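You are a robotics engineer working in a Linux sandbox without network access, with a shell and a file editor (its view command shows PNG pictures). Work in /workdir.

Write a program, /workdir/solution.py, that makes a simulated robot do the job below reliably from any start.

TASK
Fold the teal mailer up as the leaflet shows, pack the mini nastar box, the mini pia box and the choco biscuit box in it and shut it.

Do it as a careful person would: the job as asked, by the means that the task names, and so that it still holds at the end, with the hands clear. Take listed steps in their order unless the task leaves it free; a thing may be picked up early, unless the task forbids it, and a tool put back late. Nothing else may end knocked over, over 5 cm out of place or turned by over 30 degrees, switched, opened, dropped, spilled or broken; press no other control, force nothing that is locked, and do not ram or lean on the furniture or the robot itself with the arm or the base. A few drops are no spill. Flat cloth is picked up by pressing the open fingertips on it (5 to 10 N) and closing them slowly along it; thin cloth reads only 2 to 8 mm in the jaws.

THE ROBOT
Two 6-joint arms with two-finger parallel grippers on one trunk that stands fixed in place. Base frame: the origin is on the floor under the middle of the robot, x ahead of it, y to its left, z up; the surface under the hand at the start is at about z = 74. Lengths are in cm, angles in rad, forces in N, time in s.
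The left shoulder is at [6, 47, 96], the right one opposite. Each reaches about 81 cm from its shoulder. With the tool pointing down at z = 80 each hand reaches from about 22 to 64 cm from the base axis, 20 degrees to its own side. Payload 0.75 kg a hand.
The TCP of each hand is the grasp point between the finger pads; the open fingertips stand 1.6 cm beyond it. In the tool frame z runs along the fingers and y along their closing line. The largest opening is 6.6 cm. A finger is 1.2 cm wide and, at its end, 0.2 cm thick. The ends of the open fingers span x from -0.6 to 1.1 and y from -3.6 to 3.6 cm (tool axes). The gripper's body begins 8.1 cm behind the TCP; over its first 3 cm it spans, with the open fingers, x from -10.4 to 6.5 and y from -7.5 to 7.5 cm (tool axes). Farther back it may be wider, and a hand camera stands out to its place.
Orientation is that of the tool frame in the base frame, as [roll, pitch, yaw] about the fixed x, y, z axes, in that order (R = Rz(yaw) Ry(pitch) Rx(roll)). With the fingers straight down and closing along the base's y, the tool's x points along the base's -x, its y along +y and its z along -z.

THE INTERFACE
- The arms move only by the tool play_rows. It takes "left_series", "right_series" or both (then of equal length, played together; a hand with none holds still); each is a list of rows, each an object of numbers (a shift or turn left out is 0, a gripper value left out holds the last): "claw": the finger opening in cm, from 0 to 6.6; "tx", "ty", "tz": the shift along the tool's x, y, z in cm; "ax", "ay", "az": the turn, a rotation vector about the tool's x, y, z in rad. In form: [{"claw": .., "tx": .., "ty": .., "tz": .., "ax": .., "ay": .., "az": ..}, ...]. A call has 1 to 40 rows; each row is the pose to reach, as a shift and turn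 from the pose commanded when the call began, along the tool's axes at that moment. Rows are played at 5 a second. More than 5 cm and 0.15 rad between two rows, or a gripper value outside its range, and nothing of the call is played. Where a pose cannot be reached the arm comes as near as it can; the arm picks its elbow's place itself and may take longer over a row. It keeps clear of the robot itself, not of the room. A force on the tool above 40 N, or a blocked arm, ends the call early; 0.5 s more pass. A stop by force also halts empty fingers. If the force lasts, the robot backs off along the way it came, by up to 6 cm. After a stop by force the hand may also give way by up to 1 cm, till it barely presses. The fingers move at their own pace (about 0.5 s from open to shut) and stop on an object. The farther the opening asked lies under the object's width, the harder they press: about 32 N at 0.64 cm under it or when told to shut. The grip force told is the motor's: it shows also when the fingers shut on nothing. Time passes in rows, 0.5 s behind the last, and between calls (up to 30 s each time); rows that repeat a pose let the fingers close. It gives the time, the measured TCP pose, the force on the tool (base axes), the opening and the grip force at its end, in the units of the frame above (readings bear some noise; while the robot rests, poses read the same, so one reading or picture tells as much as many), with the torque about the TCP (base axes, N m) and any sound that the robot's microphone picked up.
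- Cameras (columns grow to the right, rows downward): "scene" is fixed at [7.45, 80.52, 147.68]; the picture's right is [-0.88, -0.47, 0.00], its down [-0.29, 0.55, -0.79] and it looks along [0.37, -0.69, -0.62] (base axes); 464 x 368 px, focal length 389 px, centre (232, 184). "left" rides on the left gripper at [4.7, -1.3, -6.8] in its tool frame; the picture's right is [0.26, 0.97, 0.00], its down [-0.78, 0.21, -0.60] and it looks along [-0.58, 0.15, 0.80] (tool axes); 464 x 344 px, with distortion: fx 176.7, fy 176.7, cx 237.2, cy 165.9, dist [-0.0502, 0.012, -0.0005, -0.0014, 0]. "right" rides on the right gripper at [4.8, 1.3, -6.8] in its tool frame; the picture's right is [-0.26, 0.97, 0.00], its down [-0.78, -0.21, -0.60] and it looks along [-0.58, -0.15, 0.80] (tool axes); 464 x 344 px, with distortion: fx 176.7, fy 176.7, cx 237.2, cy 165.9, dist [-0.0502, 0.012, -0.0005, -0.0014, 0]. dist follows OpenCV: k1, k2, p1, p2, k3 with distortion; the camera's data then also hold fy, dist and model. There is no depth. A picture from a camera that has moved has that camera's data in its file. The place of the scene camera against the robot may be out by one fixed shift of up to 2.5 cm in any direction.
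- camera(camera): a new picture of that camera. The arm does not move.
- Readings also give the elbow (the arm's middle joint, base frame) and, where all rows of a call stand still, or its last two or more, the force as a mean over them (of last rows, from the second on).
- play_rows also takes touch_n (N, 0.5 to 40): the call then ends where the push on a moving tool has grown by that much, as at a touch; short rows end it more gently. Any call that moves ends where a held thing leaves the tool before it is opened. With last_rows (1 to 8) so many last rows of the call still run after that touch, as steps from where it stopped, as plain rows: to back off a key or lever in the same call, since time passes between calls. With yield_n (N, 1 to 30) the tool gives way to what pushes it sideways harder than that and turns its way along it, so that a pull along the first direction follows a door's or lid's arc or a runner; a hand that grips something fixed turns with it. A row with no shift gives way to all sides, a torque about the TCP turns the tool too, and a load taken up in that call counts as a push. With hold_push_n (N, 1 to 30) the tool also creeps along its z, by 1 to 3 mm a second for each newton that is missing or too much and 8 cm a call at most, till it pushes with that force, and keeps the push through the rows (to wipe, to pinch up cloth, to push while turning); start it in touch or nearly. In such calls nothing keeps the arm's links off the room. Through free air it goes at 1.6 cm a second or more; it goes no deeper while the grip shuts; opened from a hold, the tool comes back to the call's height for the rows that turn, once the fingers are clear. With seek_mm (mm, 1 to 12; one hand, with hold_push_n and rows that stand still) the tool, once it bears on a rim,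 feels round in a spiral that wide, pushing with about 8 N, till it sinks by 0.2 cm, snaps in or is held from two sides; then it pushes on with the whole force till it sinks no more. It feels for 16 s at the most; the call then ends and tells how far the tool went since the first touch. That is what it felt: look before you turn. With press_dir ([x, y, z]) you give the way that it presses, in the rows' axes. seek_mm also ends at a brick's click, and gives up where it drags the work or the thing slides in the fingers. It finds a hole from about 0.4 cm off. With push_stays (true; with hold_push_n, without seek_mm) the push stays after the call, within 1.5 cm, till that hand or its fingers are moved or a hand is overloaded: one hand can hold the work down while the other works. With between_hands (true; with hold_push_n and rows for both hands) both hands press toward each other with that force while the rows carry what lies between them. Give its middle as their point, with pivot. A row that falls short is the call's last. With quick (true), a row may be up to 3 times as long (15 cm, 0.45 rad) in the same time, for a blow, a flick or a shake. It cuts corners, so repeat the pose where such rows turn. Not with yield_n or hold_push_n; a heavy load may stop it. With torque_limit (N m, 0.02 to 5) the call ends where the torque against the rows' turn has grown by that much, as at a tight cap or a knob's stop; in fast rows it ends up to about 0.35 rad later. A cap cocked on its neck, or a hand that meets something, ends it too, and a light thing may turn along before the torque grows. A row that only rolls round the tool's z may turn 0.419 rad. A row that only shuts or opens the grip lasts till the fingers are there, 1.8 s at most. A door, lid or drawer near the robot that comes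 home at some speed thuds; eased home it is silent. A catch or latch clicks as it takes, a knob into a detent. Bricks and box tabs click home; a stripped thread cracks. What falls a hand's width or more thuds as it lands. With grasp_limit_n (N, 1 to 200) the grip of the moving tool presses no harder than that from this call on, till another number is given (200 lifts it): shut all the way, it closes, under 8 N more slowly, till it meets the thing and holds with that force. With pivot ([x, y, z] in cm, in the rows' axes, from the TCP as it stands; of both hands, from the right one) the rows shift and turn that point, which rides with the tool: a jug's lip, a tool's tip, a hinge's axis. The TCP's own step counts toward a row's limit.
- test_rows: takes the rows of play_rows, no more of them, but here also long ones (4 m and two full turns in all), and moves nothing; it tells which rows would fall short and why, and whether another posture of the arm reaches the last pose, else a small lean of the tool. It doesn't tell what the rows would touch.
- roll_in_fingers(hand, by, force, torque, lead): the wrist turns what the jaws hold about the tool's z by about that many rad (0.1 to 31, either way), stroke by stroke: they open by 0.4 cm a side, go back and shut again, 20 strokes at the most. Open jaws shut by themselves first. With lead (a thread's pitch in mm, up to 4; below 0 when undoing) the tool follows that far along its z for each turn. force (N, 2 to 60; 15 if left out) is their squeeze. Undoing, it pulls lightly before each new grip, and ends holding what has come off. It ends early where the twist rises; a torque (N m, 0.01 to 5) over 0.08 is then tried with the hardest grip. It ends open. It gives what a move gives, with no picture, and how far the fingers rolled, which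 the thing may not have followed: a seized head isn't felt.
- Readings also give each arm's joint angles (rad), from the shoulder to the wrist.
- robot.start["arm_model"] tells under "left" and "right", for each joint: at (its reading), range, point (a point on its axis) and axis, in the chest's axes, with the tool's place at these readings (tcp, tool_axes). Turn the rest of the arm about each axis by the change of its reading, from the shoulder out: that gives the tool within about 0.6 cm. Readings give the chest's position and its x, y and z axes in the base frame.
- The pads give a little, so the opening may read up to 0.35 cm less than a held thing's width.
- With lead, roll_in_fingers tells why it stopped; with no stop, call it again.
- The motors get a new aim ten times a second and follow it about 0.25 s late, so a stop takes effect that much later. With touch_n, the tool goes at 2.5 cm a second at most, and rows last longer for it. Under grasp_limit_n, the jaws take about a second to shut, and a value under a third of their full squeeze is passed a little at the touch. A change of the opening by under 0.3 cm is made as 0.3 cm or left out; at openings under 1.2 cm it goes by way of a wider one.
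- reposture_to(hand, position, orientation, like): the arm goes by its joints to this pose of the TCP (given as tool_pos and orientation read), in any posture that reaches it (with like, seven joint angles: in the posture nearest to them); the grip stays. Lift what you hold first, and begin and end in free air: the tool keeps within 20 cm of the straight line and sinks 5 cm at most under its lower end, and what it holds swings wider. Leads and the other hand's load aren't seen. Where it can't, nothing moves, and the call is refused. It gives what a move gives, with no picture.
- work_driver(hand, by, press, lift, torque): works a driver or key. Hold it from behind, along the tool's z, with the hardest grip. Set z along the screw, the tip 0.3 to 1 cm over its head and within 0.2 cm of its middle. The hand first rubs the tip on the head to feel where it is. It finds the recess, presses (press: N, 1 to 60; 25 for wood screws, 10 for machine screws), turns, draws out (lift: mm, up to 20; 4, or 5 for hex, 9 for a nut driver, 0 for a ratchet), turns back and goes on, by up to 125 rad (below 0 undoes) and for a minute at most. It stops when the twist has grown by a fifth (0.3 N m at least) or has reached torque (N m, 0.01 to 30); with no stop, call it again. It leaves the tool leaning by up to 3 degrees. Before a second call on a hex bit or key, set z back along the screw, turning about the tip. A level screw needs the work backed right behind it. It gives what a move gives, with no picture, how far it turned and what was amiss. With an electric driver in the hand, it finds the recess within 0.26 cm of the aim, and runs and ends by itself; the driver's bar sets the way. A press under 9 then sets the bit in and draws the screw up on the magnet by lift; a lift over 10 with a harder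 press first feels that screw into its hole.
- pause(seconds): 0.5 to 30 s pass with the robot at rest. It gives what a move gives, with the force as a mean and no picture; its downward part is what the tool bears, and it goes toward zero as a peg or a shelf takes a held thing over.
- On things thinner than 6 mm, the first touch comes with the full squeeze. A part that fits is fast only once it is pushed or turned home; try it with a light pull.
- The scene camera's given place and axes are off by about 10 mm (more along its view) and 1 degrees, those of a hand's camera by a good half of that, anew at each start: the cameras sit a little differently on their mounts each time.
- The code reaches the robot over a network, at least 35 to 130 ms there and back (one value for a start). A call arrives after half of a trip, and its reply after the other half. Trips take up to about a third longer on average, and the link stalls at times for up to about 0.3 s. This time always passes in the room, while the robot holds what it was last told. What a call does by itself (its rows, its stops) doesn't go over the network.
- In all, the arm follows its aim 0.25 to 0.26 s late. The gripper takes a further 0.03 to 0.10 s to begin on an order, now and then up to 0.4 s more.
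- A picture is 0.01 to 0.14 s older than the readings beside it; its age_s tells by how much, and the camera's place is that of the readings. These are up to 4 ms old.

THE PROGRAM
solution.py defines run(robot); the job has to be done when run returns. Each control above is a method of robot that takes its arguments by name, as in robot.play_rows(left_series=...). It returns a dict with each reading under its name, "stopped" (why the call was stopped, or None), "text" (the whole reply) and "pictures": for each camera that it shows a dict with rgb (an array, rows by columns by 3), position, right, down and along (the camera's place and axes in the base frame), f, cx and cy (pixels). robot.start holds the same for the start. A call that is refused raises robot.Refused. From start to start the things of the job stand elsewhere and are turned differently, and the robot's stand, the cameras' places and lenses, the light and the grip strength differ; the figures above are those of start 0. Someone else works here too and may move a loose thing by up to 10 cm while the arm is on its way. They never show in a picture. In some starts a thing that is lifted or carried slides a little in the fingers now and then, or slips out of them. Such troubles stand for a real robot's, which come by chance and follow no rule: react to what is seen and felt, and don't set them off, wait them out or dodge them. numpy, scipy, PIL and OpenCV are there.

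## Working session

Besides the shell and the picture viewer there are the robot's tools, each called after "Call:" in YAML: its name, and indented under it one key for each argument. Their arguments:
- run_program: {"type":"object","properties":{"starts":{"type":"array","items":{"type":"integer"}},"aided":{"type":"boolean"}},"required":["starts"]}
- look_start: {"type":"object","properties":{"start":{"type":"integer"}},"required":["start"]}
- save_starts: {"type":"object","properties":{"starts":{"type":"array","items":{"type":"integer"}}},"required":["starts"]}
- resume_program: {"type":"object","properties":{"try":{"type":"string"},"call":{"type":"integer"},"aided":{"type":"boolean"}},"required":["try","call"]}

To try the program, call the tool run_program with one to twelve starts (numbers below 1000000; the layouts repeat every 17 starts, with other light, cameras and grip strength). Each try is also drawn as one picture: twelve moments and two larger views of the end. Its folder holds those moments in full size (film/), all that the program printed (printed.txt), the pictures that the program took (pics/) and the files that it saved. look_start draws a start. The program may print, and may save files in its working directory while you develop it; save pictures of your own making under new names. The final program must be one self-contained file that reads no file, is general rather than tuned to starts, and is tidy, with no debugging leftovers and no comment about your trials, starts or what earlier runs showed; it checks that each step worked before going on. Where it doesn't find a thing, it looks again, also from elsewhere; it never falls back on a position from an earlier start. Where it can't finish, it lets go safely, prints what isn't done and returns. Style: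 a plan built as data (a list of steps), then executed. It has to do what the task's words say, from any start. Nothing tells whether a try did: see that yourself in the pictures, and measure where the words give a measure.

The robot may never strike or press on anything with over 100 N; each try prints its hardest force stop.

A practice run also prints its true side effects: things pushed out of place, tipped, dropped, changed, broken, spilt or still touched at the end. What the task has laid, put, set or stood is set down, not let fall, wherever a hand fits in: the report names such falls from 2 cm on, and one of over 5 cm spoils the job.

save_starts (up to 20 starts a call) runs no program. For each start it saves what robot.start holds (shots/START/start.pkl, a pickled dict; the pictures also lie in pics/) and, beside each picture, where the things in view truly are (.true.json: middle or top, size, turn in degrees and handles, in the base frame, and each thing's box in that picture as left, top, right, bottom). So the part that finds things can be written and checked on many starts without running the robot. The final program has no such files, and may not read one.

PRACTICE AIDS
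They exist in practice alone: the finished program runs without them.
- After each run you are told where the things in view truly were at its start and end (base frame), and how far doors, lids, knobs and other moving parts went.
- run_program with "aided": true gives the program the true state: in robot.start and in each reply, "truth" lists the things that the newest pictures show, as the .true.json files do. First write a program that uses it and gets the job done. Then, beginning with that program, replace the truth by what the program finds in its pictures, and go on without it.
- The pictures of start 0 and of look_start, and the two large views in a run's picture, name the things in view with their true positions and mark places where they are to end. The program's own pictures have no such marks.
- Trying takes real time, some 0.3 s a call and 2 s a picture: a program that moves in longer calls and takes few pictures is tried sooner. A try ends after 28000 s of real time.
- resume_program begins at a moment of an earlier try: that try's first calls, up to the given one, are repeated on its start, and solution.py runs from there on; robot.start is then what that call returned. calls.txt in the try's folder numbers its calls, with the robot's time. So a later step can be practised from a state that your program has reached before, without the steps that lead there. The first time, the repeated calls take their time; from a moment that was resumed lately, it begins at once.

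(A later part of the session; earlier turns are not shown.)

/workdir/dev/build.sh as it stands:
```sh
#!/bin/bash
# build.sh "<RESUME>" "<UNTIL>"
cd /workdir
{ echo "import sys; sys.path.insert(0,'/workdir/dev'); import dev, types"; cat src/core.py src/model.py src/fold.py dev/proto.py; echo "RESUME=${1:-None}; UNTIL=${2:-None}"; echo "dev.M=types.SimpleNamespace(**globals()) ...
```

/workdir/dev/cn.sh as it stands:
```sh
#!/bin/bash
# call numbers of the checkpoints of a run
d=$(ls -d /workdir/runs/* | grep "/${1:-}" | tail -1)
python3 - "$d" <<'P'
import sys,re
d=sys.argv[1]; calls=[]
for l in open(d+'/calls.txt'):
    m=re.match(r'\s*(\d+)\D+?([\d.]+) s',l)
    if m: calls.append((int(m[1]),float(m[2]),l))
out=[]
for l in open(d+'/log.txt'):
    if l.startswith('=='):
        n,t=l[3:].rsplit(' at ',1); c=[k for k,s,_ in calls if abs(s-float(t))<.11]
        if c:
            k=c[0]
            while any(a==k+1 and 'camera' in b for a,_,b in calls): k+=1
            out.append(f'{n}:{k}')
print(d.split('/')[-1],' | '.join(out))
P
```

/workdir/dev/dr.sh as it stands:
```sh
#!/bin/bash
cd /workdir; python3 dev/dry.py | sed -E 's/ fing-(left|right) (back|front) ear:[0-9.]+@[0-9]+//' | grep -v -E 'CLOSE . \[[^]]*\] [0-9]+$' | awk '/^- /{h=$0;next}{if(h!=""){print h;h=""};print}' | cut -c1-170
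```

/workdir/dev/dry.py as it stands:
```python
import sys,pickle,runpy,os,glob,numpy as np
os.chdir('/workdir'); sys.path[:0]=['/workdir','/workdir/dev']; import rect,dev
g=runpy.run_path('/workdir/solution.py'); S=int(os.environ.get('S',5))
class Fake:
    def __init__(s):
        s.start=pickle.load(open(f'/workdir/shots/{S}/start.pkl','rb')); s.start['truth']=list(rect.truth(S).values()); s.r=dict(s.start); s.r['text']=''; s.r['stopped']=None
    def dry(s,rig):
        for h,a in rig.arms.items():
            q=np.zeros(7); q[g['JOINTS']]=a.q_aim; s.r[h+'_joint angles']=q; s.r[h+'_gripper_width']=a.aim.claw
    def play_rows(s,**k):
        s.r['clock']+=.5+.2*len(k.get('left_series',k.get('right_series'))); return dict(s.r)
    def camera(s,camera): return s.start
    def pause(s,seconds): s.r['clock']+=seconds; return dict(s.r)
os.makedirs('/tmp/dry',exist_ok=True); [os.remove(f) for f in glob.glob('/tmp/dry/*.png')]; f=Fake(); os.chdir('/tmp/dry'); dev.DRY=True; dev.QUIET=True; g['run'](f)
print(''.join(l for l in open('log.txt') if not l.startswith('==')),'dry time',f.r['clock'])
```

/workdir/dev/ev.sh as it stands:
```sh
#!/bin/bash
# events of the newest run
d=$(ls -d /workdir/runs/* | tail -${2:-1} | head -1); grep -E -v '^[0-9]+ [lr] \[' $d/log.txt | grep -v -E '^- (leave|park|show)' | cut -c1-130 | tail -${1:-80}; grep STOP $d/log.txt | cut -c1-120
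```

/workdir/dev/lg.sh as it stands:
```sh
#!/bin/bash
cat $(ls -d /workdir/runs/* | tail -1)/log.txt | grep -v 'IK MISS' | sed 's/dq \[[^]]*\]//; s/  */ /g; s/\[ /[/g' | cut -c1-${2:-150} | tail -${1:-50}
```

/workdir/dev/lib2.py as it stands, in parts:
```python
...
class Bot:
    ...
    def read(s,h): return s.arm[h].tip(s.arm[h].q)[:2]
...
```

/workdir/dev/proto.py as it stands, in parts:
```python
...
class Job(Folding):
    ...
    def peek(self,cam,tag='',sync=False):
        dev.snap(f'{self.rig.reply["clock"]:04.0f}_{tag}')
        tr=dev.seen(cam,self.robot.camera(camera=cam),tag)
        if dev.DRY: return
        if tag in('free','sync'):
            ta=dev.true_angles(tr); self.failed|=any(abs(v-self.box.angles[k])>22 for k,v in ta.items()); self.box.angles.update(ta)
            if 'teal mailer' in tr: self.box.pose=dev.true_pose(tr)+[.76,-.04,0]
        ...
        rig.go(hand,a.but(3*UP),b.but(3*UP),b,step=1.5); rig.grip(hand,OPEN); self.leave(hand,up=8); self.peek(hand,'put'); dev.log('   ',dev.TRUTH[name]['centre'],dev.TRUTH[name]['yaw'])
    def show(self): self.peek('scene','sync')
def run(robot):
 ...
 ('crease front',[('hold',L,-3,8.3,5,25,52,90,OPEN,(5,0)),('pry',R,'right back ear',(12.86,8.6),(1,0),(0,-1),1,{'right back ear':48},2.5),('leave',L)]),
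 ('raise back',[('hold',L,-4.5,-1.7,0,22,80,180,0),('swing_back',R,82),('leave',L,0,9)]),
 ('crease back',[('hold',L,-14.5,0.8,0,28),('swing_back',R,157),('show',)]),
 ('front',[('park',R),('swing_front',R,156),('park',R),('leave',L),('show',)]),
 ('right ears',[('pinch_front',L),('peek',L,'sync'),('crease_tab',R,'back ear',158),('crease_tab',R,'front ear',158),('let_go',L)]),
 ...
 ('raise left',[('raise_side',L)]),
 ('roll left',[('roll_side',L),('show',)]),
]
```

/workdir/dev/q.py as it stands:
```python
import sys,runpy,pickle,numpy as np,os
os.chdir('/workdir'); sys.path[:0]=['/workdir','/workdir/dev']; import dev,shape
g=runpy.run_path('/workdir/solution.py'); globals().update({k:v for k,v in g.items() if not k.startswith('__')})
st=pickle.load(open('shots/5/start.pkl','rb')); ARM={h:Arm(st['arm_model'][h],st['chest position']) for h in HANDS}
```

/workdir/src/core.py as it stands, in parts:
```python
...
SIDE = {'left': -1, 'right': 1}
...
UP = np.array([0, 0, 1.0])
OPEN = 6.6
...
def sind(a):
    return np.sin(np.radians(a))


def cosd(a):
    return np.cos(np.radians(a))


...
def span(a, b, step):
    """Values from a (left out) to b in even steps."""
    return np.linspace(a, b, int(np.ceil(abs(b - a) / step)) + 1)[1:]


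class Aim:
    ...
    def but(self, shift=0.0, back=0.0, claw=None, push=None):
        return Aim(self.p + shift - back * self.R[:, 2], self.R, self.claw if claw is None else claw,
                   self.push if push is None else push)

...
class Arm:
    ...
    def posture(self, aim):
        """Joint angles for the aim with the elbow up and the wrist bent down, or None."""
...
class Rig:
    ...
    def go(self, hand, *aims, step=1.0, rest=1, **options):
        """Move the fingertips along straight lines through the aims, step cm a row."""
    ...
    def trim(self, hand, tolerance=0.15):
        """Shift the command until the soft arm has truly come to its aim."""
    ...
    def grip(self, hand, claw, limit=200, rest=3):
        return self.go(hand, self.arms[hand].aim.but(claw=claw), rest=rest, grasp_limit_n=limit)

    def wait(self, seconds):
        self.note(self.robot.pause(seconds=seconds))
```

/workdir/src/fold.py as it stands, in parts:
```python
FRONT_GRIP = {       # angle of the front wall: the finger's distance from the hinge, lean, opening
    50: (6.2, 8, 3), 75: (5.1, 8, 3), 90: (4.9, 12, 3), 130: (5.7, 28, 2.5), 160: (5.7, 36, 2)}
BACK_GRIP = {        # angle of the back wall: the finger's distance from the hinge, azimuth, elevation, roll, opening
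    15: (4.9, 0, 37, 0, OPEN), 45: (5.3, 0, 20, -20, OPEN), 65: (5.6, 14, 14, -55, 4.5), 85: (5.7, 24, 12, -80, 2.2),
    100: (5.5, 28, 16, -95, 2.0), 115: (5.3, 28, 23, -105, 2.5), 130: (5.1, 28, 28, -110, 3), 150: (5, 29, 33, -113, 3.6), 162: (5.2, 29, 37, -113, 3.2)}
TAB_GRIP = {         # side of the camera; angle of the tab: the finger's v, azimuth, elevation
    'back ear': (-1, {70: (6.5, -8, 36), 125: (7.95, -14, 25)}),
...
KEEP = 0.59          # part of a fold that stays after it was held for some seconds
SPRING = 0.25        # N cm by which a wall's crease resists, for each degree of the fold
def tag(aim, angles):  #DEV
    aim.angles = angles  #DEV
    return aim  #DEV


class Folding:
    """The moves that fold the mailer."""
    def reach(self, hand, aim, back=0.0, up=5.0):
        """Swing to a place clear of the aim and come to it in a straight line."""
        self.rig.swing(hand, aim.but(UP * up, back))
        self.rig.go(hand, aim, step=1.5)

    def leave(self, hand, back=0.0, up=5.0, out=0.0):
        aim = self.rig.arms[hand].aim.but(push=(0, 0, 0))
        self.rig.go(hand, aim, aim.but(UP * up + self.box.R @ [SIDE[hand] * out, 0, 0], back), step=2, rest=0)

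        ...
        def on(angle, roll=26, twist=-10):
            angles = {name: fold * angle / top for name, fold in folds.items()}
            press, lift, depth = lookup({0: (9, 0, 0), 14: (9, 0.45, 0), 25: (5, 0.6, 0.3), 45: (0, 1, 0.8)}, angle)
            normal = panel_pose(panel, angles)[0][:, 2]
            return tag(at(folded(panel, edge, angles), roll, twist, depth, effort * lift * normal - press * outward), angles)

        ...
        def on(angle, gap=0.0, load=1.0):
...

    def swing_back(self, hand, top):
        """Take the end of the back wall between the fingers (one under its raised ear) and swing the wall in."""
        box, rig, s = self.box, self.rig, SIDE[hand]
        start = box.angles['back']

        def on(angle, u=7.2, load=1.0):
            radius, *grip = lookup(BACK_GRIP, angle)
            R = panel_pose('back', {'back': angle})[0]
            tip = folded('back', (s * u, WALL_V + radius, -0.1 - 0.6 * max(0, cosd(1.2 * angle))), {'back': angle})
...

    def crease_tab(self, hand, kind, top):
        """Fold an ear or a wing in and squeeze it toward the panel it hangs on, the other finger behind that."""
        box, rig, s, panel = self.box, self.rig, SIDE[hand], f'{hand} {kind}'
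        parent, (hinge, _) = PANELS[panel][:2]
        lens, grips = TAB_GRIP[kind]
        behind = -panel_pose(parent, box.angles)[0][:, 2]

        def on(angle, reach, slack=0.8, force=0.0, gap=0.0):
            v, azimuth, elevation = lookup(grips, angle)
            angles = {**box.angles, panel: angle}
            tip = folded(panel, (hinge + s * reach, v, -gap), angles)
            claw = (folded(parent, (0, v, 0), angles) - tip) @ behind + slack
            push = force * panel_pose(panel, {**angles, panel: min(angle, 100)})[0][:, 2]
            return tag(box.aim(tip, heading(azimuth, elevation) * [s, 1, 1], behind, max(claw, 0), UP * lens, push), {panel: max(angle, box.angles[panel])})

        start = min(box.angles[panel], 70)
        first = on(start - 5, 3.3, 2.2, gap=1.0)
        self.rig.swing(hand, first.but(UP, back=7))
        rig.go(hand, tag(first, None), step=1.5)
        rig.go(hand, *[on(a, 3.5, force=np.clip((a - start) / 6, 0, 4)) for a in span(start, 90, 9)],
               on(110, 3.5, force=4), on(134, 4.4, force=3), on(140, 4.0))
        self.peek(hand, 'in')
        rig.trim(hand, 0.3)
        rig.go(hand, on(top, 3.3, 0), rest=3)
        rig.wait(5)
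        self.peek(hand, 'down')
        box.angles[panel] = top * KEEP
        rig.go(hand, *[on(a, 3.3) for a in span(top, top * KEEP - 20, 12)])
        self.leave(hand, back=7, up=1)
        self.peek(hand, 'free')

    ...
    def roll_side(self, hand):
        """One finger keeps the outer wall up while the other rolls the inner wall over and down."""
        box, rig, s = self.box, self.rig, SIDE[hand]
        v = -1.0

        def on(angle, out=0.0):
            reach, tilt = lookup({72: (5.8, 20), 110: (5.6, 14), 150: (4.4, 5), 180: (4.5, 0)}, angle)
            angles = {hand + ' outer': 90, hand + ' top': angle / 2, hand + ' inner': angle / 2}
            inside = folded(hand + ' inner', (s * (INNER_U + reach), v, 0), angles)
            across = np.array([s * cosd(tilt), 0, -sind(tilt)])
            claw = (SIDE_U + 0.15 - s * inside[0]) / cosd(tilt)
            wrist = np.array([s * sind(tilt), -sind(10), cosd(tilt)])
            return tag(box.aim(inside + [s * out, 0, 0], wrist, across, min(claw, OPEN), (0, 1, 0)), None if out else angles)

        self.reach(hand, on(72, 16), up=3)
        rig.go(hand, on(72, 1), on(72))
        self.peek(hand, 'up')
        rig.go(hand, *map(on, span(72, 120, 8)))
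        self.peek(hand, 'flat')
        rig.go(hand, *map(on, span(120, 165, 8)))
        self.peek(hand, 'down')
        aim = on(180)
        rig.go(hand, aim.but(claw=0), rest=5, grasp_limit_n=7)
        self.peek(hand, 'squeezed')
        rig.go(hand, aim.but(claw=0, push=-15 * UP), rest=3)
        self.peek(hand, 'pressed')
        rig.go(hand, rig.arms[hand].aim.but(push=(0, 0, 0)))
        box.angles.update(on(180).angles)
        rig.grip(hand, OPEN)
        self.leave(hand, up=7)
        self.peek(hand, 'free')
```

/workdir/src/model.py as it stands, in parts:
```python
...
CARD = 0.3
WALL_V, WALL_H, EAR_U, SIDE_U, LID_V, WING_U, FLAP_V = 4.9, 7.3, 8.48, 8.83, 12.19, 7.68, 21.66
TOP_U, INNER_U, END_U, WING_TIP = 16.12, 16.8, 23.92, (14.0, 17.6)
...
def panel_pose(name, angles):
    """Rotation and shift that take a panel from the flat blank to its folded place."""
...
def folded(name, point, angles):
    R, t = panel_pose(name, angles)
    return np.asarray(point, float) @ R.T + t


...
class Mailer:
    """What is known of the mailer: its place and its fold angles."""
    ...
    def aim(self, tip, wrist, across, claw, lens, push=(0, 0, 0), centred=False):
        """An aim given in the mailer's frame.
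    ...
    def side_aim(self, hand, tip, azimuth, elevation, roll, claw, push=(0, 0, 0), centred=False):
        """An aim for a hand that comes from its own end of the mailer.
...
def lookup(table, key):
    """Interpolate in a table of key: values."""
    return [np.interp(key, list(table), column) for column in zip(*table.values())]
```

View /workdir/m.png

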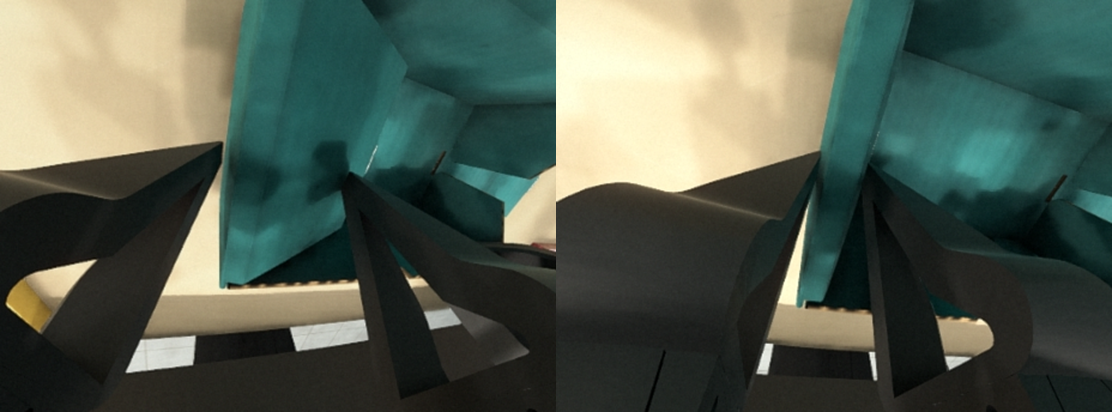

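```bash
cd /workdir; python3 - <<'E'
s=open('src/fold.py').read()
s=s.replace("""        def on(angle, reach, slack=0.8, force=0.0, gap=0.0):
            v, azimuth, elevation = lookup(grips, angle)
""","""        def on(angle, reach, force=0.0, gap=0.0):
            v, azimuth, elevation = lookup(grips, angle)
            slack = 1.4 * gap + np.interp(angle, [92, 108], [0.8, -0.1])
""")
s=s.replace("first = on(start - 5, 3.3, 2.2, gap=1.0)","first = on(start - 5, 3.3, gap=1.0)").replace("rig.go(hand, on(top, 3.3, 0), rest=3)","rig.go(hand, on(top, 3.3), rest=3)")
s=s.replace("{**angles, panel: min(angle, 100)}","{**angles, panel: min(angle, 85)}")
s=s.replace("        v = -1.0\n","        v = -0.4\n").replace("{72: (5.8, 20), 110: (5.6, 14), 150: (4.4, 5), 180: (4.5, 0)}","{72: (5.8, 20), 110: (5.6, 14), 150: (5.6, 3), 165: (5.7, -2), 180: (5.7, 2)}").replace("-sind(10), cosd(tilt)","-sind(12), cosd(tilt)")
a=s.index("        aim = on(180)\n"); b=s.index("        rig.go(hand, aim.but(claw=0, push=-15 * UP), rest=3)")
s=s[:a]+"""        aim = on(180).but(0.2 * UP, claw=0)
        for limit in (10, 16, 24, 32):
            rig.go(hand, aim, rest=5, grasp_limit_n=limit)
            self.peek(hand, 'squeezed')
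            if rig.arms[hand].width < 1.1:
                break
"""+s[b:]
open('src/fold.py','w').write(s)
E
dev/build.sh "('034_start5','right ears')" "'roll left'"; dev/dr.sh | grep -A9 roll_side
```

```text
- roll_side left
   CLOSE l [-6.  -0.4  8.8] 17 fing-left inner:0.7@12
   CLOSE l [-7.8 -0.4  2.1] 7 fing-front:0.9@6
   CLOSE l [-8.5 -0.4  1.9] 6 fing-front:0.9@0 fing-left back ear:0.8@0 body-left inner:0.2@0
   CLOSE l [-8.5 -0.4  1.9] 8 fing-front:0.9@0 fing-left back ear:0.8@0 body-left inner:0.2@0
   CLOSE l [-8.5 -0.4  1.9] 6 fing-front:0.9@0 fing-left back ear:0.8@0 body-left inner:0.2@0
   CLOSE l [-8.5 -0.4  1.9] 4 fing-front:1.0@0
   CLOSE l [-8.5 -0.4  8.9] 5 fing-front:1.0@0
- show
 dry time 173.89999999999998
```

Call:
resume_program:
  try: "034_start5"
  call: 110
  aided: true

```text
start 5: the program ran to its end; ended at 464 s after 108 calls; force stops 0; side effects: post box front is still touched; picture: runs/035_start5/film.png
truly, at the start (base frame, cm): teal mailer middle [34.9, 5.8, 74.1], turned -82.0 degrees; mini nastar box middle [22.4, 25.3, 74.8], turned 104.0 degrees; teal mailer inside top [35.2, 5.9, 74.3], turned -82.0 degrees; mini pia box middle [34.4, -26.7, 74.8], turned 109.0 degrees; choco biscuit box middle [61.8, -10.9, 74.8], turned -160.0 degrees; teal mailer left back ear middle [41.6, 17.5, 74.1], turned to 0.0 degrees (shut 90.0, open 0.0); teal mailer left outer wall middle [33.1, 18.2, 74.1], turned to -0.0 degrees (shut 90.0, open 0.0); teal mailer left wall top middle [32.5, 22.1, 74.1], turned to 0.0 degrees (shut 90.0, open 0.0); teal mailer back wall middle [43.3, 7.0, 74.1], turned to -0.0 degrees (shut 90.0, open 0.0); teal mailer left inner wall middle [32.0, 26.0, 74.1], turned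 to 0.0 degrees (shut 90.0, open 0.0); teal mailer left lid wing middle [50.0, 18.4, 74.1], turned to 0.0 degrees (shut 90.0, open 0.0); teal mailer left front ear middle [25.0, 15.1, 74.1], turned to -0.0 degrees (shut 90.0, open 0.0); teal mailer right wall top middle [37.2, -10.5, 74.1], turned to 0.0 degrees (shut 90.0, open 0.0); teal mailer right inner wall middle [37.8, -14.4, 74.1], turned to 0.0 degrees (shut 90.0, open 0.0); teal mailer right outer wall middle [36.6, -6.6, 74.1], turned to -0.0 degrees (shut 90.0, open 0.0); teal mailer right front ear middle [28.1, -5.9, 74.1], turned to -0.0 degrees (shut 90.0, open 0.0)
truly, at the end (base frame, cm): teal mailer middle [39.1, -0.4, 74.2], turned -88.0 degrees; mini nastar box middle [22.4, 25.3, 74.8], turned 104.0 degrees; teal mailer inside top [39.5, -0.4, 74.3], turned -88.0 degrees; mini pia box middle [28.9, -42.5, 74.8], turned 90.0 degrees; choco biscuit box middle [53.1, -35.9, 74.8], turned -160.0 degrees; teal mailer left inner wall middle [38.9, 9.3, 81.4], turned to 62.2 degrees (shut 90.0, open 0.0); teal mailer right front ear middle [36.4, -8.6, 77.7], turned to 101.8 degrees (shut 90.0, open 0.0); teal mailer front wall middle [34.1, -0.6, 77.8], turned to 87.4 degrees (shut 90.0, open 0.0); teal mailer left wall top middle [38.8, 12.8, 80.2], turned to 52.5 degrees (shut 90.0, open 0.0); teal mailer left lid wing middle [44.3, 10.1, 86.1], turned to 1.4 degrees (shut 90.0, open 0.0); teal mailer left back ear middle [41.8, 8.2, 77.7], turned to 89.1 degrees (shut 90.0, open 0.0); teal mailer left outer wall middle [38.9, 10.7, 77.0], turned to 51.5 degrees (shut 90.0, open 0.0); teal mailer right back ear middle [42.3, -8.7, 77.7], turned to 94.4 degrees (shut 90.0, open 0.0); teal mailer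 lid middle [44.7, -0.3, 86.2], turned to -0.3 degrees (shut 90.0, open 0.0); teal mailer right outer wall middle [39.5, -12.9, 74.2], turned to 0.0 degrees (shut 90.0, open 0.0); teal mailer back wall middle [44.2, -0.3, 77.8], turned to 87.1 degrees (shut 90.0, open 0.0)
truly, parts that move: teal mailer left back ear turns from 90 (shut) to 0 (open) degrees: 0 at the start, -21.8 to 169.6 on the way, 89.1 at the end; teal mailer left outer wall turns from 90 (shut) to 0 (open) degrees: -0 at the start, -0.1 to 90.6 on the way, 51.5 at the end; teal mailer left wall top turns from 90 (shut) to 0 (open) degrees: 0 at the start, 0 to 98.3 on the way, 52.5 at the end; teal mailer back wall turns from 90 (shut) to 0 (open) degrees: -0 at the start, -0 to 95.2 on the way, 87.1 at the end; teal mailer left inner wall turns from 90 (shut) to 0 (open) degrees: 0 at the start, 0 to 110.1 on the way, 62.2 at the end; teal mailer left lid wing turns from 90 (shut) to 0 (open) degrees: 0 at the start, -1 to 4.1 on the way, 1.4 at the end; teal mailer left front ear turns from 90 (shut) to 0 (open) degrees: -0 at the start, -85.4 to 168.6 on the way, 89.2 at the end; teal mailer right wall top turns from 90 (shut) to 0 (open) degrees: 0 at the start, 0 to 0 on the way, 0 at the end
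```

```bash
cd /workdir; dev/ev.sh | grep -v -E 'under|pried'; dev/lg.sh 22 | grep -v see; dev/cn.sh
```

```text
== right ears at 258.2
- pinch_front left
- peek left sync
  see l sync back=89 front=90 lbe=-21 lfe=-38 rfe=-38 [ 37.5  -0.2 -88. ] 
- crease_tab right back ear 158
  see r in back=93 front=90 lbe=-21 lfe=-38 rbe=143 rfe=-38 [ 37.4  -0.2 -88.1] 
  see r down back=95 front=90 lbe=-21 lfe=-38 rbe=164 rfe=-38 rw=2 [ 37.4  -0.2 -88.1] 
  see r free back=90 front=90 lbe=-21 lfe=-38 rbe=95 rfe=-38 rw=1 [ 37.4  -0.2 -88.4] 
- crease_tab right front ear 158
  see r in back=89 front=87 lbe=-21 lfe=-38 lw=-1 rbe=94 rfe=155 [ 38.6   0.6 -83.3] 
  see r down back=88 front=88 lbe=-21 lfe=-38 lw=-1 rbe=94 rfe=172 [ 38.3   0.4 -85.3] 
  see r free back=88 front=88 lbe=-21 lfe=-38 lw=-1 rfe=102 rw=1 [ 38.3   0.4 -85.7] 
- let_go left
== left ears at 318.9
- pinch_front right
- crease_tab left back ear 158
  see l in back=90 front=89 lbe=146 lfe=-38 rbe=94 rfe=102 [ 38.    0.4 -84.8] 
  see l down back=91 front=89 lbe=169 lfe=-38 lw=4 rbe=94 rfe=102 [ 38.    0.4 -84.8] 
  see l free back=88 front=89 lbe=99 lfe=-38 lw=1 rbe=94 rfe=102 [ 38.    0.4 -84.8] 
- crease_tab left front ear 158
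  see l in back=88 front=86 lbe=99 lfe=148 lw=1 rbe=94 rfe=102 [ 39.3  -0.3 -89.2] 
  see l down back=87 front=86 lbe=99 lfe=169 rbe=94 rfe=102 rw=1 [ 39.1  -0.2 -88.1] 
  see l free back=87 front=86 lfe=100 lw=1 rbe=94 rfe=102 [ 39.1  -0.2 -88.2] 
  see s sync back=87 front=86 lfe=100 lw=1 rbe=94 rfe=102 [ 39.1  -0.2 -88.2] 
== pry left at 382.4
- pry left left inner (-23.92, -2) (-1, 0) (0, -1) 1 {'left top': 14, 'left inner': 46} 2.2
  see l free back=87 front=88 lfe=100 li=17 lt=5 lw=1 rbe=94 rfe=102 rw=1 [ 39.1  -0.4 -88.2] 
== raise left at 406.3
- raise_side left
  see l up back=87 front=88 lbe=99 lfe=100 li=17 lo=90 lt=4 lw=1 rbe=94 rfe=102 [ 39.2  -0.5 -89.1] 
  see l free back=87 front=88 lfe=100 li=17 lt=4 rbe=94 rfe=102 rw=1 [ 39.2  -0.5 -88.9] 
== roll left at 433.7
- roll_side left
  see l up front=88 lbe=99 lfe=100 li=39 lo=91 lt=34 lw=1 rbe=94 rfe=102 [ 39.2  -0.5 -88.8] 
  see l flat back=87 front=87 lbe=99 lfe=100 li=42 lo=91 lt=78 lw=1 rbe=94 rfe=102 [ 39.2  -0.5 -88.8] 
  see l down back=87 front=87 lbe=93 lfe=94 li=63 lo=90 lt=98 lw=1 rbe=94 rfe=102 [ 39.2  -0.5 -88.8] 
  see l squeezed back=87 front=87 lbe=89 lfe=89 li=70 lo=89 lt=94 lw=1 rbe=94 rfe=102 [ 39.2  -0.5 -88.8] 
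  see l squeezed back=87 front=88 lbe=89 lfe=89 li=73 lo=89 lt=92 lw=1 rbe=94 rfe=102 [ 39.2  -0.5 -88.6] 
  see l squeezed back=87 front=88 lbe=89 lfe=89 li=75 lo=89 lt=90 lw=1 rbe=94 rfe=102 [ 39.2  -0.4 -88.6] 
  see l squeezed back=87 front=87 lbe=90 lfe=90 li=110 lo=90 lt=70 lw=1 rbe=94 rfe=102 [ 39.2  -0.5 -88.6] 
  see l pressed back=87 front=87 lbe=90 lfe=90 li=110 lo=90 lt=70 lw=1 rbe=94 rfe=102 [ 39.2  -0.5 -88.6] 
  see l free front=87 lbe=89 lfe=89 li=62 lo=52 lt=52 lw=1 rbe=94 rfe=102 [ 39.1  -0.4 -88.6] 
  see s sync back=87 front=87 lbe=89 li=62 lo=52 lt=52 lw=1 rbe=94 rfe=102 [ 39.1  -0.4 -88.2] 
== end at 464.1
446 l [-6.1 -0.4 4.5] e -0.14 0.24 0.09 F -8 -4 2 w 5.81 
448 l [-7.8 -0.4 2.1] e 0.14 0.36 0.55 F -7 -5 9 w 2.57 
450 l [-8.5 -0.4 1.9] e 0.67 0.35 0.64 F 10 5 -0 w 2.32 
452 l [-8.5 -0.4 1.9] e 0.67 0.27 0.62 F 8 5 -0 w 2.23 
454 l [-8.5 -0.4 1.9] e 0.65 0.30 0.73 F 8 4 1 w 2.18 
456 l [-8.5 -0.4 1.9] e -0.01 0.28 0.66 F 4 2 4 w 0.85 
458 l [-8.5 -0.4 1.9] e -0.02 0.30 0.72 F 1 -1 19 w 0.85 
460 l [-8.5 -0.4 1.9] e 0.03 0.30 0.66 F 0 -0 5 w 0.85 
462 l [-8.5 -0.4 1.9] e 0.03 0.30 0.66 F 0 -0 -0 w 6.61 
464 l [-8.5 -0.4 8.9] e -0.11 0.15 -0.42 F 0 -1 -4 w 6.61 
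- show
== end at 464.1
035_start5 right ears:110 | left ears:142 | pry left:172 | raise left:181 | roll left:195 | end:218
```

```bash
cd /workdir; python3 - <<'E'
s=open('src/fold.py').read()
a=s.index("        for limit in (10, 16, 24, 32):"); b=s.index("        rig.go(hand, aim.but(claw=0, push=-15 * UP), rest=3)")
s=s[:a]+"""        for limit in (200, 8, 4):
            rig.go(hand, aim, rest=8, grasp_limit_n=limit)
            self.peek(hand, 'squeezed')
"""+s[b:]
s=s.replace("""        rig.go(hand, on(72, 1), on(72))
        self.peek(hand, 'up')
        rig.go(hand, *map(on, span(72, 120, 8)))
        self.peek(hand, 'flat')
        rig.go(hand, *map(on, span(120, 165, 8)))
""","""        rig.go(hand, on(72, 1), on(72), *map(on, span(72, 165, 8)))
""")
open('src/fold.py','w').write(s)
E
sed -i 's/^DEC=0/DEC=1/' dev/dev.py; dev/build.sh "('035_start5','roll left')" "'roll left'"
```

```text
(no output)
```

Call:
resume_program:
  try: "035_start5"
  call: 195
  aided: true

```text
start 5: the program ran to its end; ended at 461 s after 17 calls; force stops 0; side effects: post box front is still touched; picture: runs/036_start5/film.png
truly, at the start (base frame, cm): teal mailer middle [34.9, 5.8, 74.1], turned -82.0 degrees; mini nastar box middle [22.4, 25.3, 74.8], turned 104.0 degrees; teal mailer inside top [35.2, 5.9, 74.3], turned -82.0 degrees; mini pia box middle [34.4, -26.7, 74.8], turned 109.0 degrees; choco biscuit box middle [61.8, -10.9, 74.8], turned -160.0 degrees; teal mailer left back ear middle [41.6, 17.5, 74.1], turned to 0.0 degrees (shut 90.0, open 0.0); teal mailer left outer wall middle [33.1, 18.2, 74.1], turned to -0.0 degrees (shut 90.0, open 0.0); teal mailer left wall top middle [32.5, 22.1, 74.1], turned to 0.0 degrees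 (shut 90.0, open 0.0); teal mailer back wall middle [43.3, 7.0, 74.1], turned to -0.0 degrees (shut 90.0, open 0.0); teal mailer left inner wall middle [32.0, 26.0, 74.1], turned to 0.0 degrees (shut 90.0, open 0.0); teal mailer left lid wing middle [50.0, 18.4, 74.1], turned to 0.0 degrees (shut 90.0, open 0.0); teal mailer left front ear middle [25.0, 15.1, 74.1], turned to -0.0 degrees (shut 90.0, open 0.0); teal mailer right wall top middle [37.2, -10.5, 74.1], turned to 0.0 degrees (shut 90.0, open 0.0); teal mailer right inner wall middle [37.8, -14.4, 74.1], turned to 0.0 degrees (shut 90.0, open 0.0); teal mailer right outer wall middle [36.6, -6.6, 74.1], turned to -0.0 degrees (shut 90.0, open 0.0); teal mailer right front ear middle [28.1, -5.9, 74.1], turned to -0.0 degrees (shut 90.0, open 0.0)
truly, at the end (base frame, cm): teal mailer middle [39.1, -0.4, 74.2], turned -88.0 degrees; mini nastar box middle [22.4, 25.3, 74.8], turned 104.0 degrees; teal mailer inside top [39.5, -0.4, 74.3], turned -88.0 degrees; mini pia box middle [28.9, -42.5, 74.8], turned 90.0 degrees; choco biscuit box middle [53.1, -35.9, 74.8], turned -160.0 degrees; teal mailer left wall top middle [38.9, 8.1, 81.5], turned to 80.2 degrees (shut 90.0, open 0.0); teal mailer right front ear middle [36.4, -8.5, 77.7], turned to 101.8 degrees (shut 90.0, open 0.0); teal mailer front wall middle [34.1, -0.6, 77.8], turned to 87.8 degrees (shut 90.0, open 0.0); teal mailer left inner wall middle [38.9, 7.7, 78.0], turned to 99.1 degrees (shut 90.0, open 0.0); teal mailer left outer wall middle [38.9, 8.4, 77.8], turned to 89.7 degrees (shut 90.0, open 0.0); teal mailer left lid wing middle [44.0, 10.1, 86.1], turned to 1.4 degrees (shut 90.0, open 0.0); teal mailer left back ear middle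 [41.7, 8.2, 77.7], turned to 89.4 degrees (shut 90.0, open 0.0); teal mailer right back ear middle [42.2, -8.7, 77.7], turned to 94.4 degrees (shut 90.0, open 0.0); teal mailer lid middle [44.4, -0.3, 86.2], turned to -0.3 degrees (shut 90.0, open 0.0); teal mailer right outer wall middle [39.5, -12.9, 74.2], turned to 0.0 degrees (shut 90.0, open 0.0); teal mailer back wall middle [44.1, -0.3, 77.8], turned to 88.2 degrees (shut 90.0, open 0.0)
truly, parts that move: teal mailer left back ear turns from 90 (shut) to 0 (open) degrees: 0 at the start, -21.8 to 169.6 on the way, 89.4 at the end; teal mailer left outer wall turns from 90 (shut) to 0 (open) degrees: -0 at the start, -0 to 90.4 on the way, 89.7 at the end; teal mailer left wall top turns from 90 (shut) to 0 (open) degrees: 0 at the start, 0 to 98.6 on the way, 80.2 at the end; teal mailer back wall turns from 90 (shut) to 0 (open) degrees: -0 at the start, -0 to 95.2 on the way, 88.2 at the end; teal mailer left inner wall turns from 90 (shut) to 0 (open) degrees: 0 at the start, 0 to 108.8 on the way, 99.1 at the end; teal mailer left lid wing turns from 90 (shut) to 0 (open) degrees: 0 at the start, -1 to 4.1 on the way, 1.4 at the end; teal mailer left front ear turns from 90 (shut) to 0 (open) degrees: -0 at the start, -85.4 to 168.6 on the way, 89.4 at the end; teal mailer right wall top turns from 90 (shut) to 0 (open) degrees: 0 at the start, 0 to 0 on the way, 0 at the end
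```

```bash
cd /workdir; dev/lg.sh 24 | sed 's/rbe=.*//'; dev/cn.sh
```

```text
== roll left at 433.8
- roll_side left
438 l [-22.0 -0.4 11.8] e -0.19 -0.08 0.07 F -0 0 -4 w 6.61 
440 l [-22.0 -0.4 8.8] e -0.00 -0.07 0.02 F 1 1 4 w 6.61 
446 l [-7.8 -0.4 2.1] e 0.15 0.37 0.60 F -8 -5 8 w 2.59 
 see l down back=87.1 front=87.4 lbe=93.9 lfe=93.9 li=62.2 lo=90.4 lt=98.5 lw=1.4 
449 l [-8.5 -0.4 1.9] e -0.01 0.43 0.78 F 4 2 5 w 0.83 
 see l squeezed back=87.1 front=87.4 lbe=89.5 lfe=89.5 li=108.8 lo=89.9 lt=71.3 lw=1.4 
451 l [-8.5 -0.4 1.9] e -0.00 0.31 0.72 F 5 3 5 w 0.88 
 see l squeezed back=87.1 front=87.4 lbe=89.5 lfe=89.5 li=108.1 lo=89.9 lt=72.0 lw=1.4 
454 l [-8.5 -0.4 1.9] e 0.03 0.35 0.71 F 4 3 3 w 0.94 
 see l squeezed back=87.1 front=87.4 lbe=89.5 lfe=89.5 li=105.3 lo=89.8 lt=74.9 lw=1.4 
456 l [-8.5 -0.4 1.9] e -0.02 0.20 0.05 F 5 3 9 w 0.95 
 ['heard: click']
 see l pressed back=87.2 front=87.4 lbe=89.4 lfe=89.4 li=99.8 lo=89.7 lt=80.5 lw=1.4 
458 l [-8.5 -0.4 1.9] e -0.00 0.08 -0.02 F 2 1 -2 w 0.94 
460 l [-8.5 -0.4 1.9] e -0.15 0.11 -0.03 F 1 1 -2 w 6.61 
461 l [-8.5 -0.4 8.9] e -0.24 0.02 -0.59 F -1 -1 -5 w 6.61 
 see l free front=87.8 lbe=89.4 lfe=89.4 li=99.1 lo=89.7 lt=80.2 lw=1.4 
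- show
 see s sync front=87.8 lbe=89.4 lfe=89.4 li=99.1 lo=89.7 lt=80.2 lw=1.4 
== end at 461.2
036_start5 roll left:195 | end:212
```

```bash
cd /workdir; python3 - <<'E'
s=open('src/fold.py').read()
a=s.index("        self.peek(hand, 'down')\n        aim = on(180).but(0.2"); b=s.index("        box.angles.update(on(180).angles)")
s=s[:a]+"""        aim = on(180).but(0.2 * UP, claw=0)
        rig.go(hand, aim, rest=5, grasp_limit_n=200)
        self.peek(hand, 'squeezed')
        rig.go(hand, aim, rest=4, grasp_limit_n=4)
        rig.go(hand, aim.but(-0.5 * UP, push=-12 * UP), rest=6)
        self.peek(hand, 'pressed')
        rig.go(hand, rig.arms[hand].aim.but(push=(0, 0, 0)))
"""+s[b:]
s+='''
    def seat_side(self, hand):
        """Press on the top of a double wall so that its tab goes right home."""
        aim = self.box.side_aim(hand, (SIDE[hand] * 8.15, -0.5, 7.7), -20, 80, 90, 0, centred=True)
        self.reach(hand, aim.but(UP), up=3)
        self.rig.go(hand, aim, aim.but(push=-14 * UP), aim, step=0.5)
        self.leave(hand, up=4)
        self.peek(hand, 'free')
'''
open('src/fold.py','w').write(s)
p=open('dev/proto.py').read()
p=p.replace(" ('roll left',[('roll_side',L),('show',)]),\n",""" ('roll left',[('roll_side',L),('show',)]),
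 ('seat left',[('park',L),('let_go',R),('park',R),('seat_side',L),('pinch_front',L),('peek',L,'sync')]),
 ('pry right',[('pry',R,'right inner',(END_U,-2),(1,0),(0,-1),1,{'right top':14,'right inner':46},2.2)]),
 ('raise right',[('raise_side',R)]),
 ('roll right',[('roll_side',R),('show',)]),
 ('test',[('test',)]),
""")
p=p.replace("    def show(self):","""    def test(self):
        def on(a,u=6.5): return tag(self.box.side_aim(R,folded('lid',(u,LID_V+5,.45),{'back':90,'lid':a}),-12,15,-90,0),{'lid':min(a,0)})
        self.reach(R,on(18,18),up=1); self.rig.go(R,on(18),on(0))
        for a in (-10,-20,-35,-50): self.rig.go(R,on(a)); self.peek(R,'push')
        self.rig.go(R,on(-25),on(0),on(10),on(10,18)); self.peek(R,'free')
    def show(self):""")
open('dev/proto.py','w').write(p)
E
dev/build.sh "('036_start5','seat left','end')" "None"; dev/dr.sh
```

```text
- let_go right
   CLOSE r [ 2.9 -5.7  5.1] 7 fing-front:0.7@0
- pinch_front left
   CLOSE l [-3.5 -5.1  5.1] 5 fing-left top:0.9@4
   CLOSE l [-3.5 -5.1  5.1] 4 fing-front:1.0@0 fing-left top:0.9@0
   CLOSE l [-3.5 -5.1  5.1] 7 fing-front:1.0@0 fing-left top:0.9@0
- pry right right inner (23.92, -2) (1, 0) (0, -1) 1 {'right top': 14, 'right inner': 46} 2.2
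   CLOSE r [16.9 -1.8  6.1] 30 other-left top:0.7@0 other-left inner:0.9@0 j5:0.8@6
   CLOSE r [20.8 -2.   3.5] 5 j5:0.9@4
   CLOSE r [20.8 -2.   8.5] 4 j5:0.9@0
- raise_side right
   CLOSE r [17.3 -3.   3.5] 11 other-left top:0.7@4 other-left inner:0.9@4
   CLOSE r [13.1 -3.9  7. ] 11 other-left top:0.7@0 other-left inner:0.9@0 fing-right inner:0.8@10
   CLOSE r [ 7.6 -5.3  8.2] 10 other-left top:0.7@0 other-left inner:0.9@0 fing-right inner:0.8@4
   CLOSE r [17.6 -5.3  6.4] 8 fing-right inner:0.7@0
- roll_side right
   CLOSE r [22.  -0.4 11.8] 11 j6:0.2@10
TROUBLE the right hand cannot reach [ 40. -22.  84.]
 dry time 84.7
```

```bash
cd /workdir; python3 - <<'E'
s=open('src/fold.py').read()
a=s.index("    def swing_back(self"); b=s.index("    def crease_tab(self")
s=s[:a]+'''    def raise_back(self, hand, top):
        """Bring one finger under the raised ear and on under the back wall, and swing the wall up."""
        box, rig, s = self.box, self.rig, SIDE[hand]

        def on(angle, load=1.0):
            radius, *grip = lookup(BACK_GRIP, angle)
            R = panel_pose('back', {'back': angle})[0]
            tip = folded('back', (s * 7.2, WALL_V + radius, -0.1 - 0.6 * max(0, cosd(1.2 * angle))), {'back': angle})
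            push = load * SPRING * angle / radius * (R[:, 2] - np.interp(angle, [50, 70], [0, 0.7]) * R[:, 1])
            return tag(box.side_aim(hand, tip, *grip, push), {'back': max(angle, box.angles['back'])})

        def at(u, w):
            return box.side_aim(hand, (s * u, 9.6, w), *BACK_GRIP[15][1:])

        self.reach(hand, at(14.2, 1.5))
        rig.go(hand, at(13.8, 0.7), at(10.3, 0.7), at(8.8, 1.1), on(15), step=0.6)
        self.peek(hand, 'under')
        rig.go(hand, *map(on, span(15, top, 6)))
        rig.wait(4)
        self.peek(hand, 'up')
        box.angles['back'] = top * KEEP
        end = on(top * KEEP - 8, load=0).but(claw=4.5)
        rig.go(hand, *[on(a, load=0) for a in span(top, top * KEEP, 10)], end, step=1.5)
        self.leave(hand, back=8, up=0)
        self.peek(hand, 'free')

    def pinched(self, hand, panel, point, rise, angles, claw=0.0, push=(0, 0, 0)):
        """The aim that has the point of a panel between the fingertips, the wrist in the panel's plane."""
        angles = {**self.box.angles, **angles}
        u, along, normal = panel_pose(panel, angles)[0].T
        wrist = SIDE[hand] * u * cosd(rise) + along * sind(rise)
        middle = folded(panel, (SIDE[hand] * point[0], point[1], CARD / 2), angles)
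        return tag(self.box.aim(middle, wrist, normal, claw, -along, push, centred=True), angles)

    def crease_back(self, hand, top, lid):
        """Take the lid by its edge, bend it back and with it fold the back wall far over."""
        box, rig = self.box, self.rig
        start, first = box.angles['back'], box.angles['lid']

        def on(wall, bend, claw=0.0, load=0.0):
            moment = SPRING * (min(wall, 2.4 * (wall - start)) + min(-bend, 2.4 * (first - bend)))
            push = panel_pose('back', {'back': wall})[0][:, 2] * moment / WALL_H
            push[2] = min(push[2], -3)
            return self.pinched(hand, 'lid', (6.4, LID_V + 3), 28, {'back': wall, 'lid': bend}, claw, load * push)

        self.reach(hand, on(start, first, 5), back=10, up=0)
        rig.grip(hand, 0)
        self.peek(hand, 'held')
        rig.go(hand, *[on(a, np.interp(a, [start, start + 55], [first, lid]), load=1) for a in span(start, top, 6)])
        rig.trim(hand)
        rig.wait(6)
        self.peek(hand, 'over')
        box.angles.update({'back': top * KEEP, 'lid': lid * KEEP + 3, 'left back ear': -18, 'right back ear': -18})
        rig.go(hand, *[on(top + f * (box.angles['back'] - top), lid + f * (box.angles['lid'] - lid)) for f in span(0, 1, 0.1)])
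        rig.grip(hand, 4, rest=1)
        self.leave(hand, back=10, up=0)
        self.peek(hand, 'free')

'''+s[b:]
a=s.index("BACK_GRIP = {"); b=s.index("TAB_GRIP = {")
s=s[:a]+"""BACK_GRIP = {        # angle of the back wall: the finger's distance from the hinge, azimuth, elevation, roll, opening
    15: (4.9, 0, 37, 0, OPEN), 45: (5.3, 0, 20, -20, OPEN), 65: (5.6, 14, 14, -55, 4.5), 85: (5.7, 24, 12, -80, 2.2)}
"""+s[b:]
s=s.replace("130: (5.7, 28, 2.5), 160: (5.7, 36, 2)}","130: (5.7, 16, 3), 160: (5.7, 18, 3)}")
s=s.replace("slack = 1.4 * gap + np.interp","slack = 0.56 * gap + np.interp").replace("first = on(start - 5, 3.3, gap=1.0)","first = on(start, 3.0, gap=2.5)")
s=s.replace("min(claw, OPEN), (0, 1, 0)), None if out","min(claw, OPEN), (0, -1, 0)), None if out")
open('src/fold.py','w').write(s)
p=open('dev/proto.py').read()
p=p.replace("('swing_back',R,82)","('raise_back',R,82)").replace("('swing_back',R,157)","('crease_back',R,153,-68)").replace("('swing_front',R,156)","('swing_front',R,151)").replace("'back':90,'lid':a}),-12","'back':90,'lid':a-35}),-12").replace("{'lid':min(a,0)}","{'lid':min(a,0)-35}")
open('dev/proto.py','w').write(p)
E
dev/build.sh "('033_start5','crease back')" "'roll right'"; dev/dr.sh | grep -v -E '^   CLOSE . \[[^]]*\] [0-9]+ fing-front:[0-9.@]+$'
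```

```text
- crease_back right 153 -68
TROUBLE the right hand cannot reach [ 54. -15.  84.]
 dry time 19.400000000000002
```

```bash
cd /workdir; python3 - <<'E'
exec(open('/workdir/dev/q.py').read())
F=Folding(); F.box=Mailer(37.5,0,-90)
np.set_printoptions(precision=1,suppress=True)
for flip in (0,1):
 for rise in (20,35,50):
  print('flip',flip,'rise',rise,end=': ')
  for w,l in ((43,0),(98,-68),(125,-68),(153,-68)):
    a=F.pinched('right','lid',(6.4,LID_V+3),rise,{'back':w,'lid':l})
    if flip: a.R=a.R@np.diag([-1,-1,1])
    q=ARM['right'].posture(a); print(None if q is None else q[2:],end=' ')
  print()
E
```

```text
flip 0 rise 20: [ 1.1  1.5  1.3 -1.3] [ 1.4  1.5  1.4 -1.3] [ 1.7  1.6  1.2 -1.9] [ 2.   1.9  1.  -2.6] 
flip 0 rise 35: None [ 1.1  1.3  1.5 -1. ] [ 1.6  1.3  1.1 -1.5] [ 1.9  1.6  0.8 -2.3] 
flip 0 rise 50: None None [ 1.3  0.9  1.2 -1.2] [ 1.8  1.1  0.6 -1.7] 
flip 1 rise 20: [1.1 1.5 1.3 1.8] [1.4 1.5 1.4 1.8] [1.7 1.6 1.2 1.2] [2.  1.9 1.  0.5] 
flip 1 rise 35: [0.8 1.2 1.5 2.1] [1.1 1.3 1.5 2.1] [1.6 1.3 1.1 1.6] [2.  1.6 0.8 0.8] 
flip 1 rise 50: None None [1.4 1.  1.2 1.9] [1.8 1.1 0.6 1.4] 
```

```bash
cd /workdir; sed -i "s/(6.4, LID_V + 3), 28,/(6.5, LID_V + 3), 15,/" src/fold.py; dev/build.sh "('033_start5','crease back')" "'roll right'"; dev/dr.sh | grep -v -E '^   CLOSE . \[[^]]*\] [0-9]+ fing-front:[0-9.@]+$'
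```

```text
- crease_back right 153 -68
   CLOSE r [ 6.5 12.4  7.2] 4 fing-right wing:1.0@0
   CLOSE r [ 6.5 -1.3  6.4] 21 fing-right wing:0.7@0 other-left wing:0.7@16
   CLOSE r [6.5 6.7 9.8] 13 other-left wing:0.6@4 fing-right wing:0.7@0
- crease_tab right back ear 158
   CLOSE r [5.8 3.5 3.3] 20 j6:0.6@18 fing-right wing:0.7@18 fing-back:1.0@18 body-right front ear:0.5@18 body-right outer:0.9@18
   CLOSE r [5.6 4.2 3.3] 4 table:1.0@0 j6:0.6@0 fing-back:0.9@0 fing-right wing:0.8@0 body-right outer:0.9@0
   CLOSE r [9.8 3.8 2. ] 9 j6:0.5@2 fing-back:0.9@0 body-right front ear:0.9@0 fing-right wing:0.7@0 body-right outer:0.9@0 body-right top:0.9@2
- crease_tab right front ear 158
- pinch_front right
- crease_tab left back ear 158
   CLOSE l [-5.8  3.5  3.3] 20 j6:0.7@18 body-left outer:0.9@18 body-left top:1.0@16 fing-back:1.0@18 body-left front ear:0.5@18 fing-left wing:0.8@18
   CLOSE l [-5.6  4.2  3.3] 4 table:1.0@0 j6:0.8@0 fing-back:0.9@0 body-left wing:0.9@0 fing-left wing:0.8@0 body-left outer:0.8@0
   CLOSE l [-9.8  3.8  2. ] 9 j6:0.7@2 fing-back:1.0@0 body-left front ear:0.9@0 fing-left wing:0.8@0 body-left outer:0.8@0 body-left top:0.9@2
- crease_tab left front ear 158
- raise_side left
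   CLOSE l [-13.1  -3.9   7. ] 11 fing-left inner:0.8@10
   CLOSE l [-7.6 -5.3  8.2] 10 fing-left inner:0.8@4
   CLOSE l [-17.6  -5.3   6.4] 8 fing-left inner:0.7@0
- roll_side left
   CLOSE l [-7.8 -0.4  2.1] 29 fing-left inner:0.7@12
   CLOSE l [-8.5 -0.4  1.9] 6 fing-left back ear:0.8@0 body-left inner:0.2@0
   CLOSE l [-8.5 -0.4  1.9] 5 fing-left back ear:0.8@0 body-left inner:0.2@0
   CLOSE l [-8.5 -0.4  1.4] 10 fing-left back ear:0.7@0 body-left inner:0.2@2
   CLOSE l [-8.5 -0.4  1.4] 5 fing-left back ear:0.7@0 body-left inner:0.3@0
- let_go right
- seat_side left
   CLOSE l [-8.1 -0.5 11.7] 39 j6:0.9@38
   CLOSE l [-8.1 -0.5  8.7] 3 j6:0.9@0
   CLOSE l [-8.1 -0.5  7.7] 13 j6:0.9@0
   CLOSE l [-8.1 -0.5 11.7] 3 j6:0.9@2
- pinch_front left
   CLOSE l [-3.5 -5.   5.1] 5 fing-left top:1.0@4
   CLOSE l [-3.5 -5.   5.1] 4 fing-left top:1.0@0
   CLOSE l [-3.5 -5.   5.1] 7 fing-left top:1.0@0
- pry right right inner (23.92, -2) (1, 0) (0, -1) 1 {'right top': 14, 'right inner': 46} 2.2
   CLOSE r [16.9 -1.8  6.1] 30 other-left top:0.8@0 other-left inner:1.0@0 j5:0.9@8
   CLOSE r [20.8 -2.   3.5] 5 j5:0.9@4
   CLOSE r [20.8 -2.   8.5] 4 j5:0.9@0
- raise_side right
   CLOSE r [17.3 -3.   3.5] 11 other-left top:0.8@4 other-left inner:1.0@4
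   CLOSE r [13.1 -3.9  7. ] 11 other-left top:0.8@0 other-left inner:1.0@0 fing-right inner:0.8@10
   CLOSE r [ 7.6 -5.3  8.2] 10 other-left top:0.8@0 other-left inner:1.0@0 fing-right inner:0.8@4
   CLOSE r [17.6 -5.3  6.4] 8 fing-right inner:0.7@0
- roll_side right
   CLOSE r [ 7.8 -0.4  2.1] 29 fing-right inner:0.7@12 other-left top:0.8@16 other-left inner:1.0@16
   CLOSE r [ 8.5 -0.4  1.9] 6 fing-right back ear:0.8@0 body-right inner:0.2@0
   CLOSE r [ 8.5 -0.4  1.9] 5 fing-right back ear:0.8@0 body-right inner:0.2@0
   CLOSE r [ 8.5 -0.4  1.4] 10 fing-right back ear:0.7@0 body-right inner:0.2@0
   CLOSE r [ 8.5 -0.4  1.4] 5 fing-right back ear:0.7@0 body-right inner:0.2@0
- show
 dry time 343.80000000000024
```

```bash
cd /workdir; sed -i "s/7.7), -20, 80, 90, 0, centred=True)/7.7), 0, 80, -90, 0, centred=True)/" src/fold.py; sed -i 's/^DEC=1/DEC=0/' dev/dev.py; dev/build.sh "('033_start5','crease back')" "None"; dev/dr.sh | grep -A3 -E 'TROUBLE|seat|test'
```

```text
- test
   CLOSE r [18.   6.1 12.3] 2 other-left top:0.8@0 other-left inner:1.0@0
   CLOSE r [ 6.5  7.5 11.7] 15 other-left top:0.8@0 other-left inner:1.0@0 fing-right wing:0.8@14
   CLOSE r [ 6.5  8.2 11.2] 2 other-left top:0.8@0 other-left inner:1.0@0 fing-right wing:0.7@0
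```

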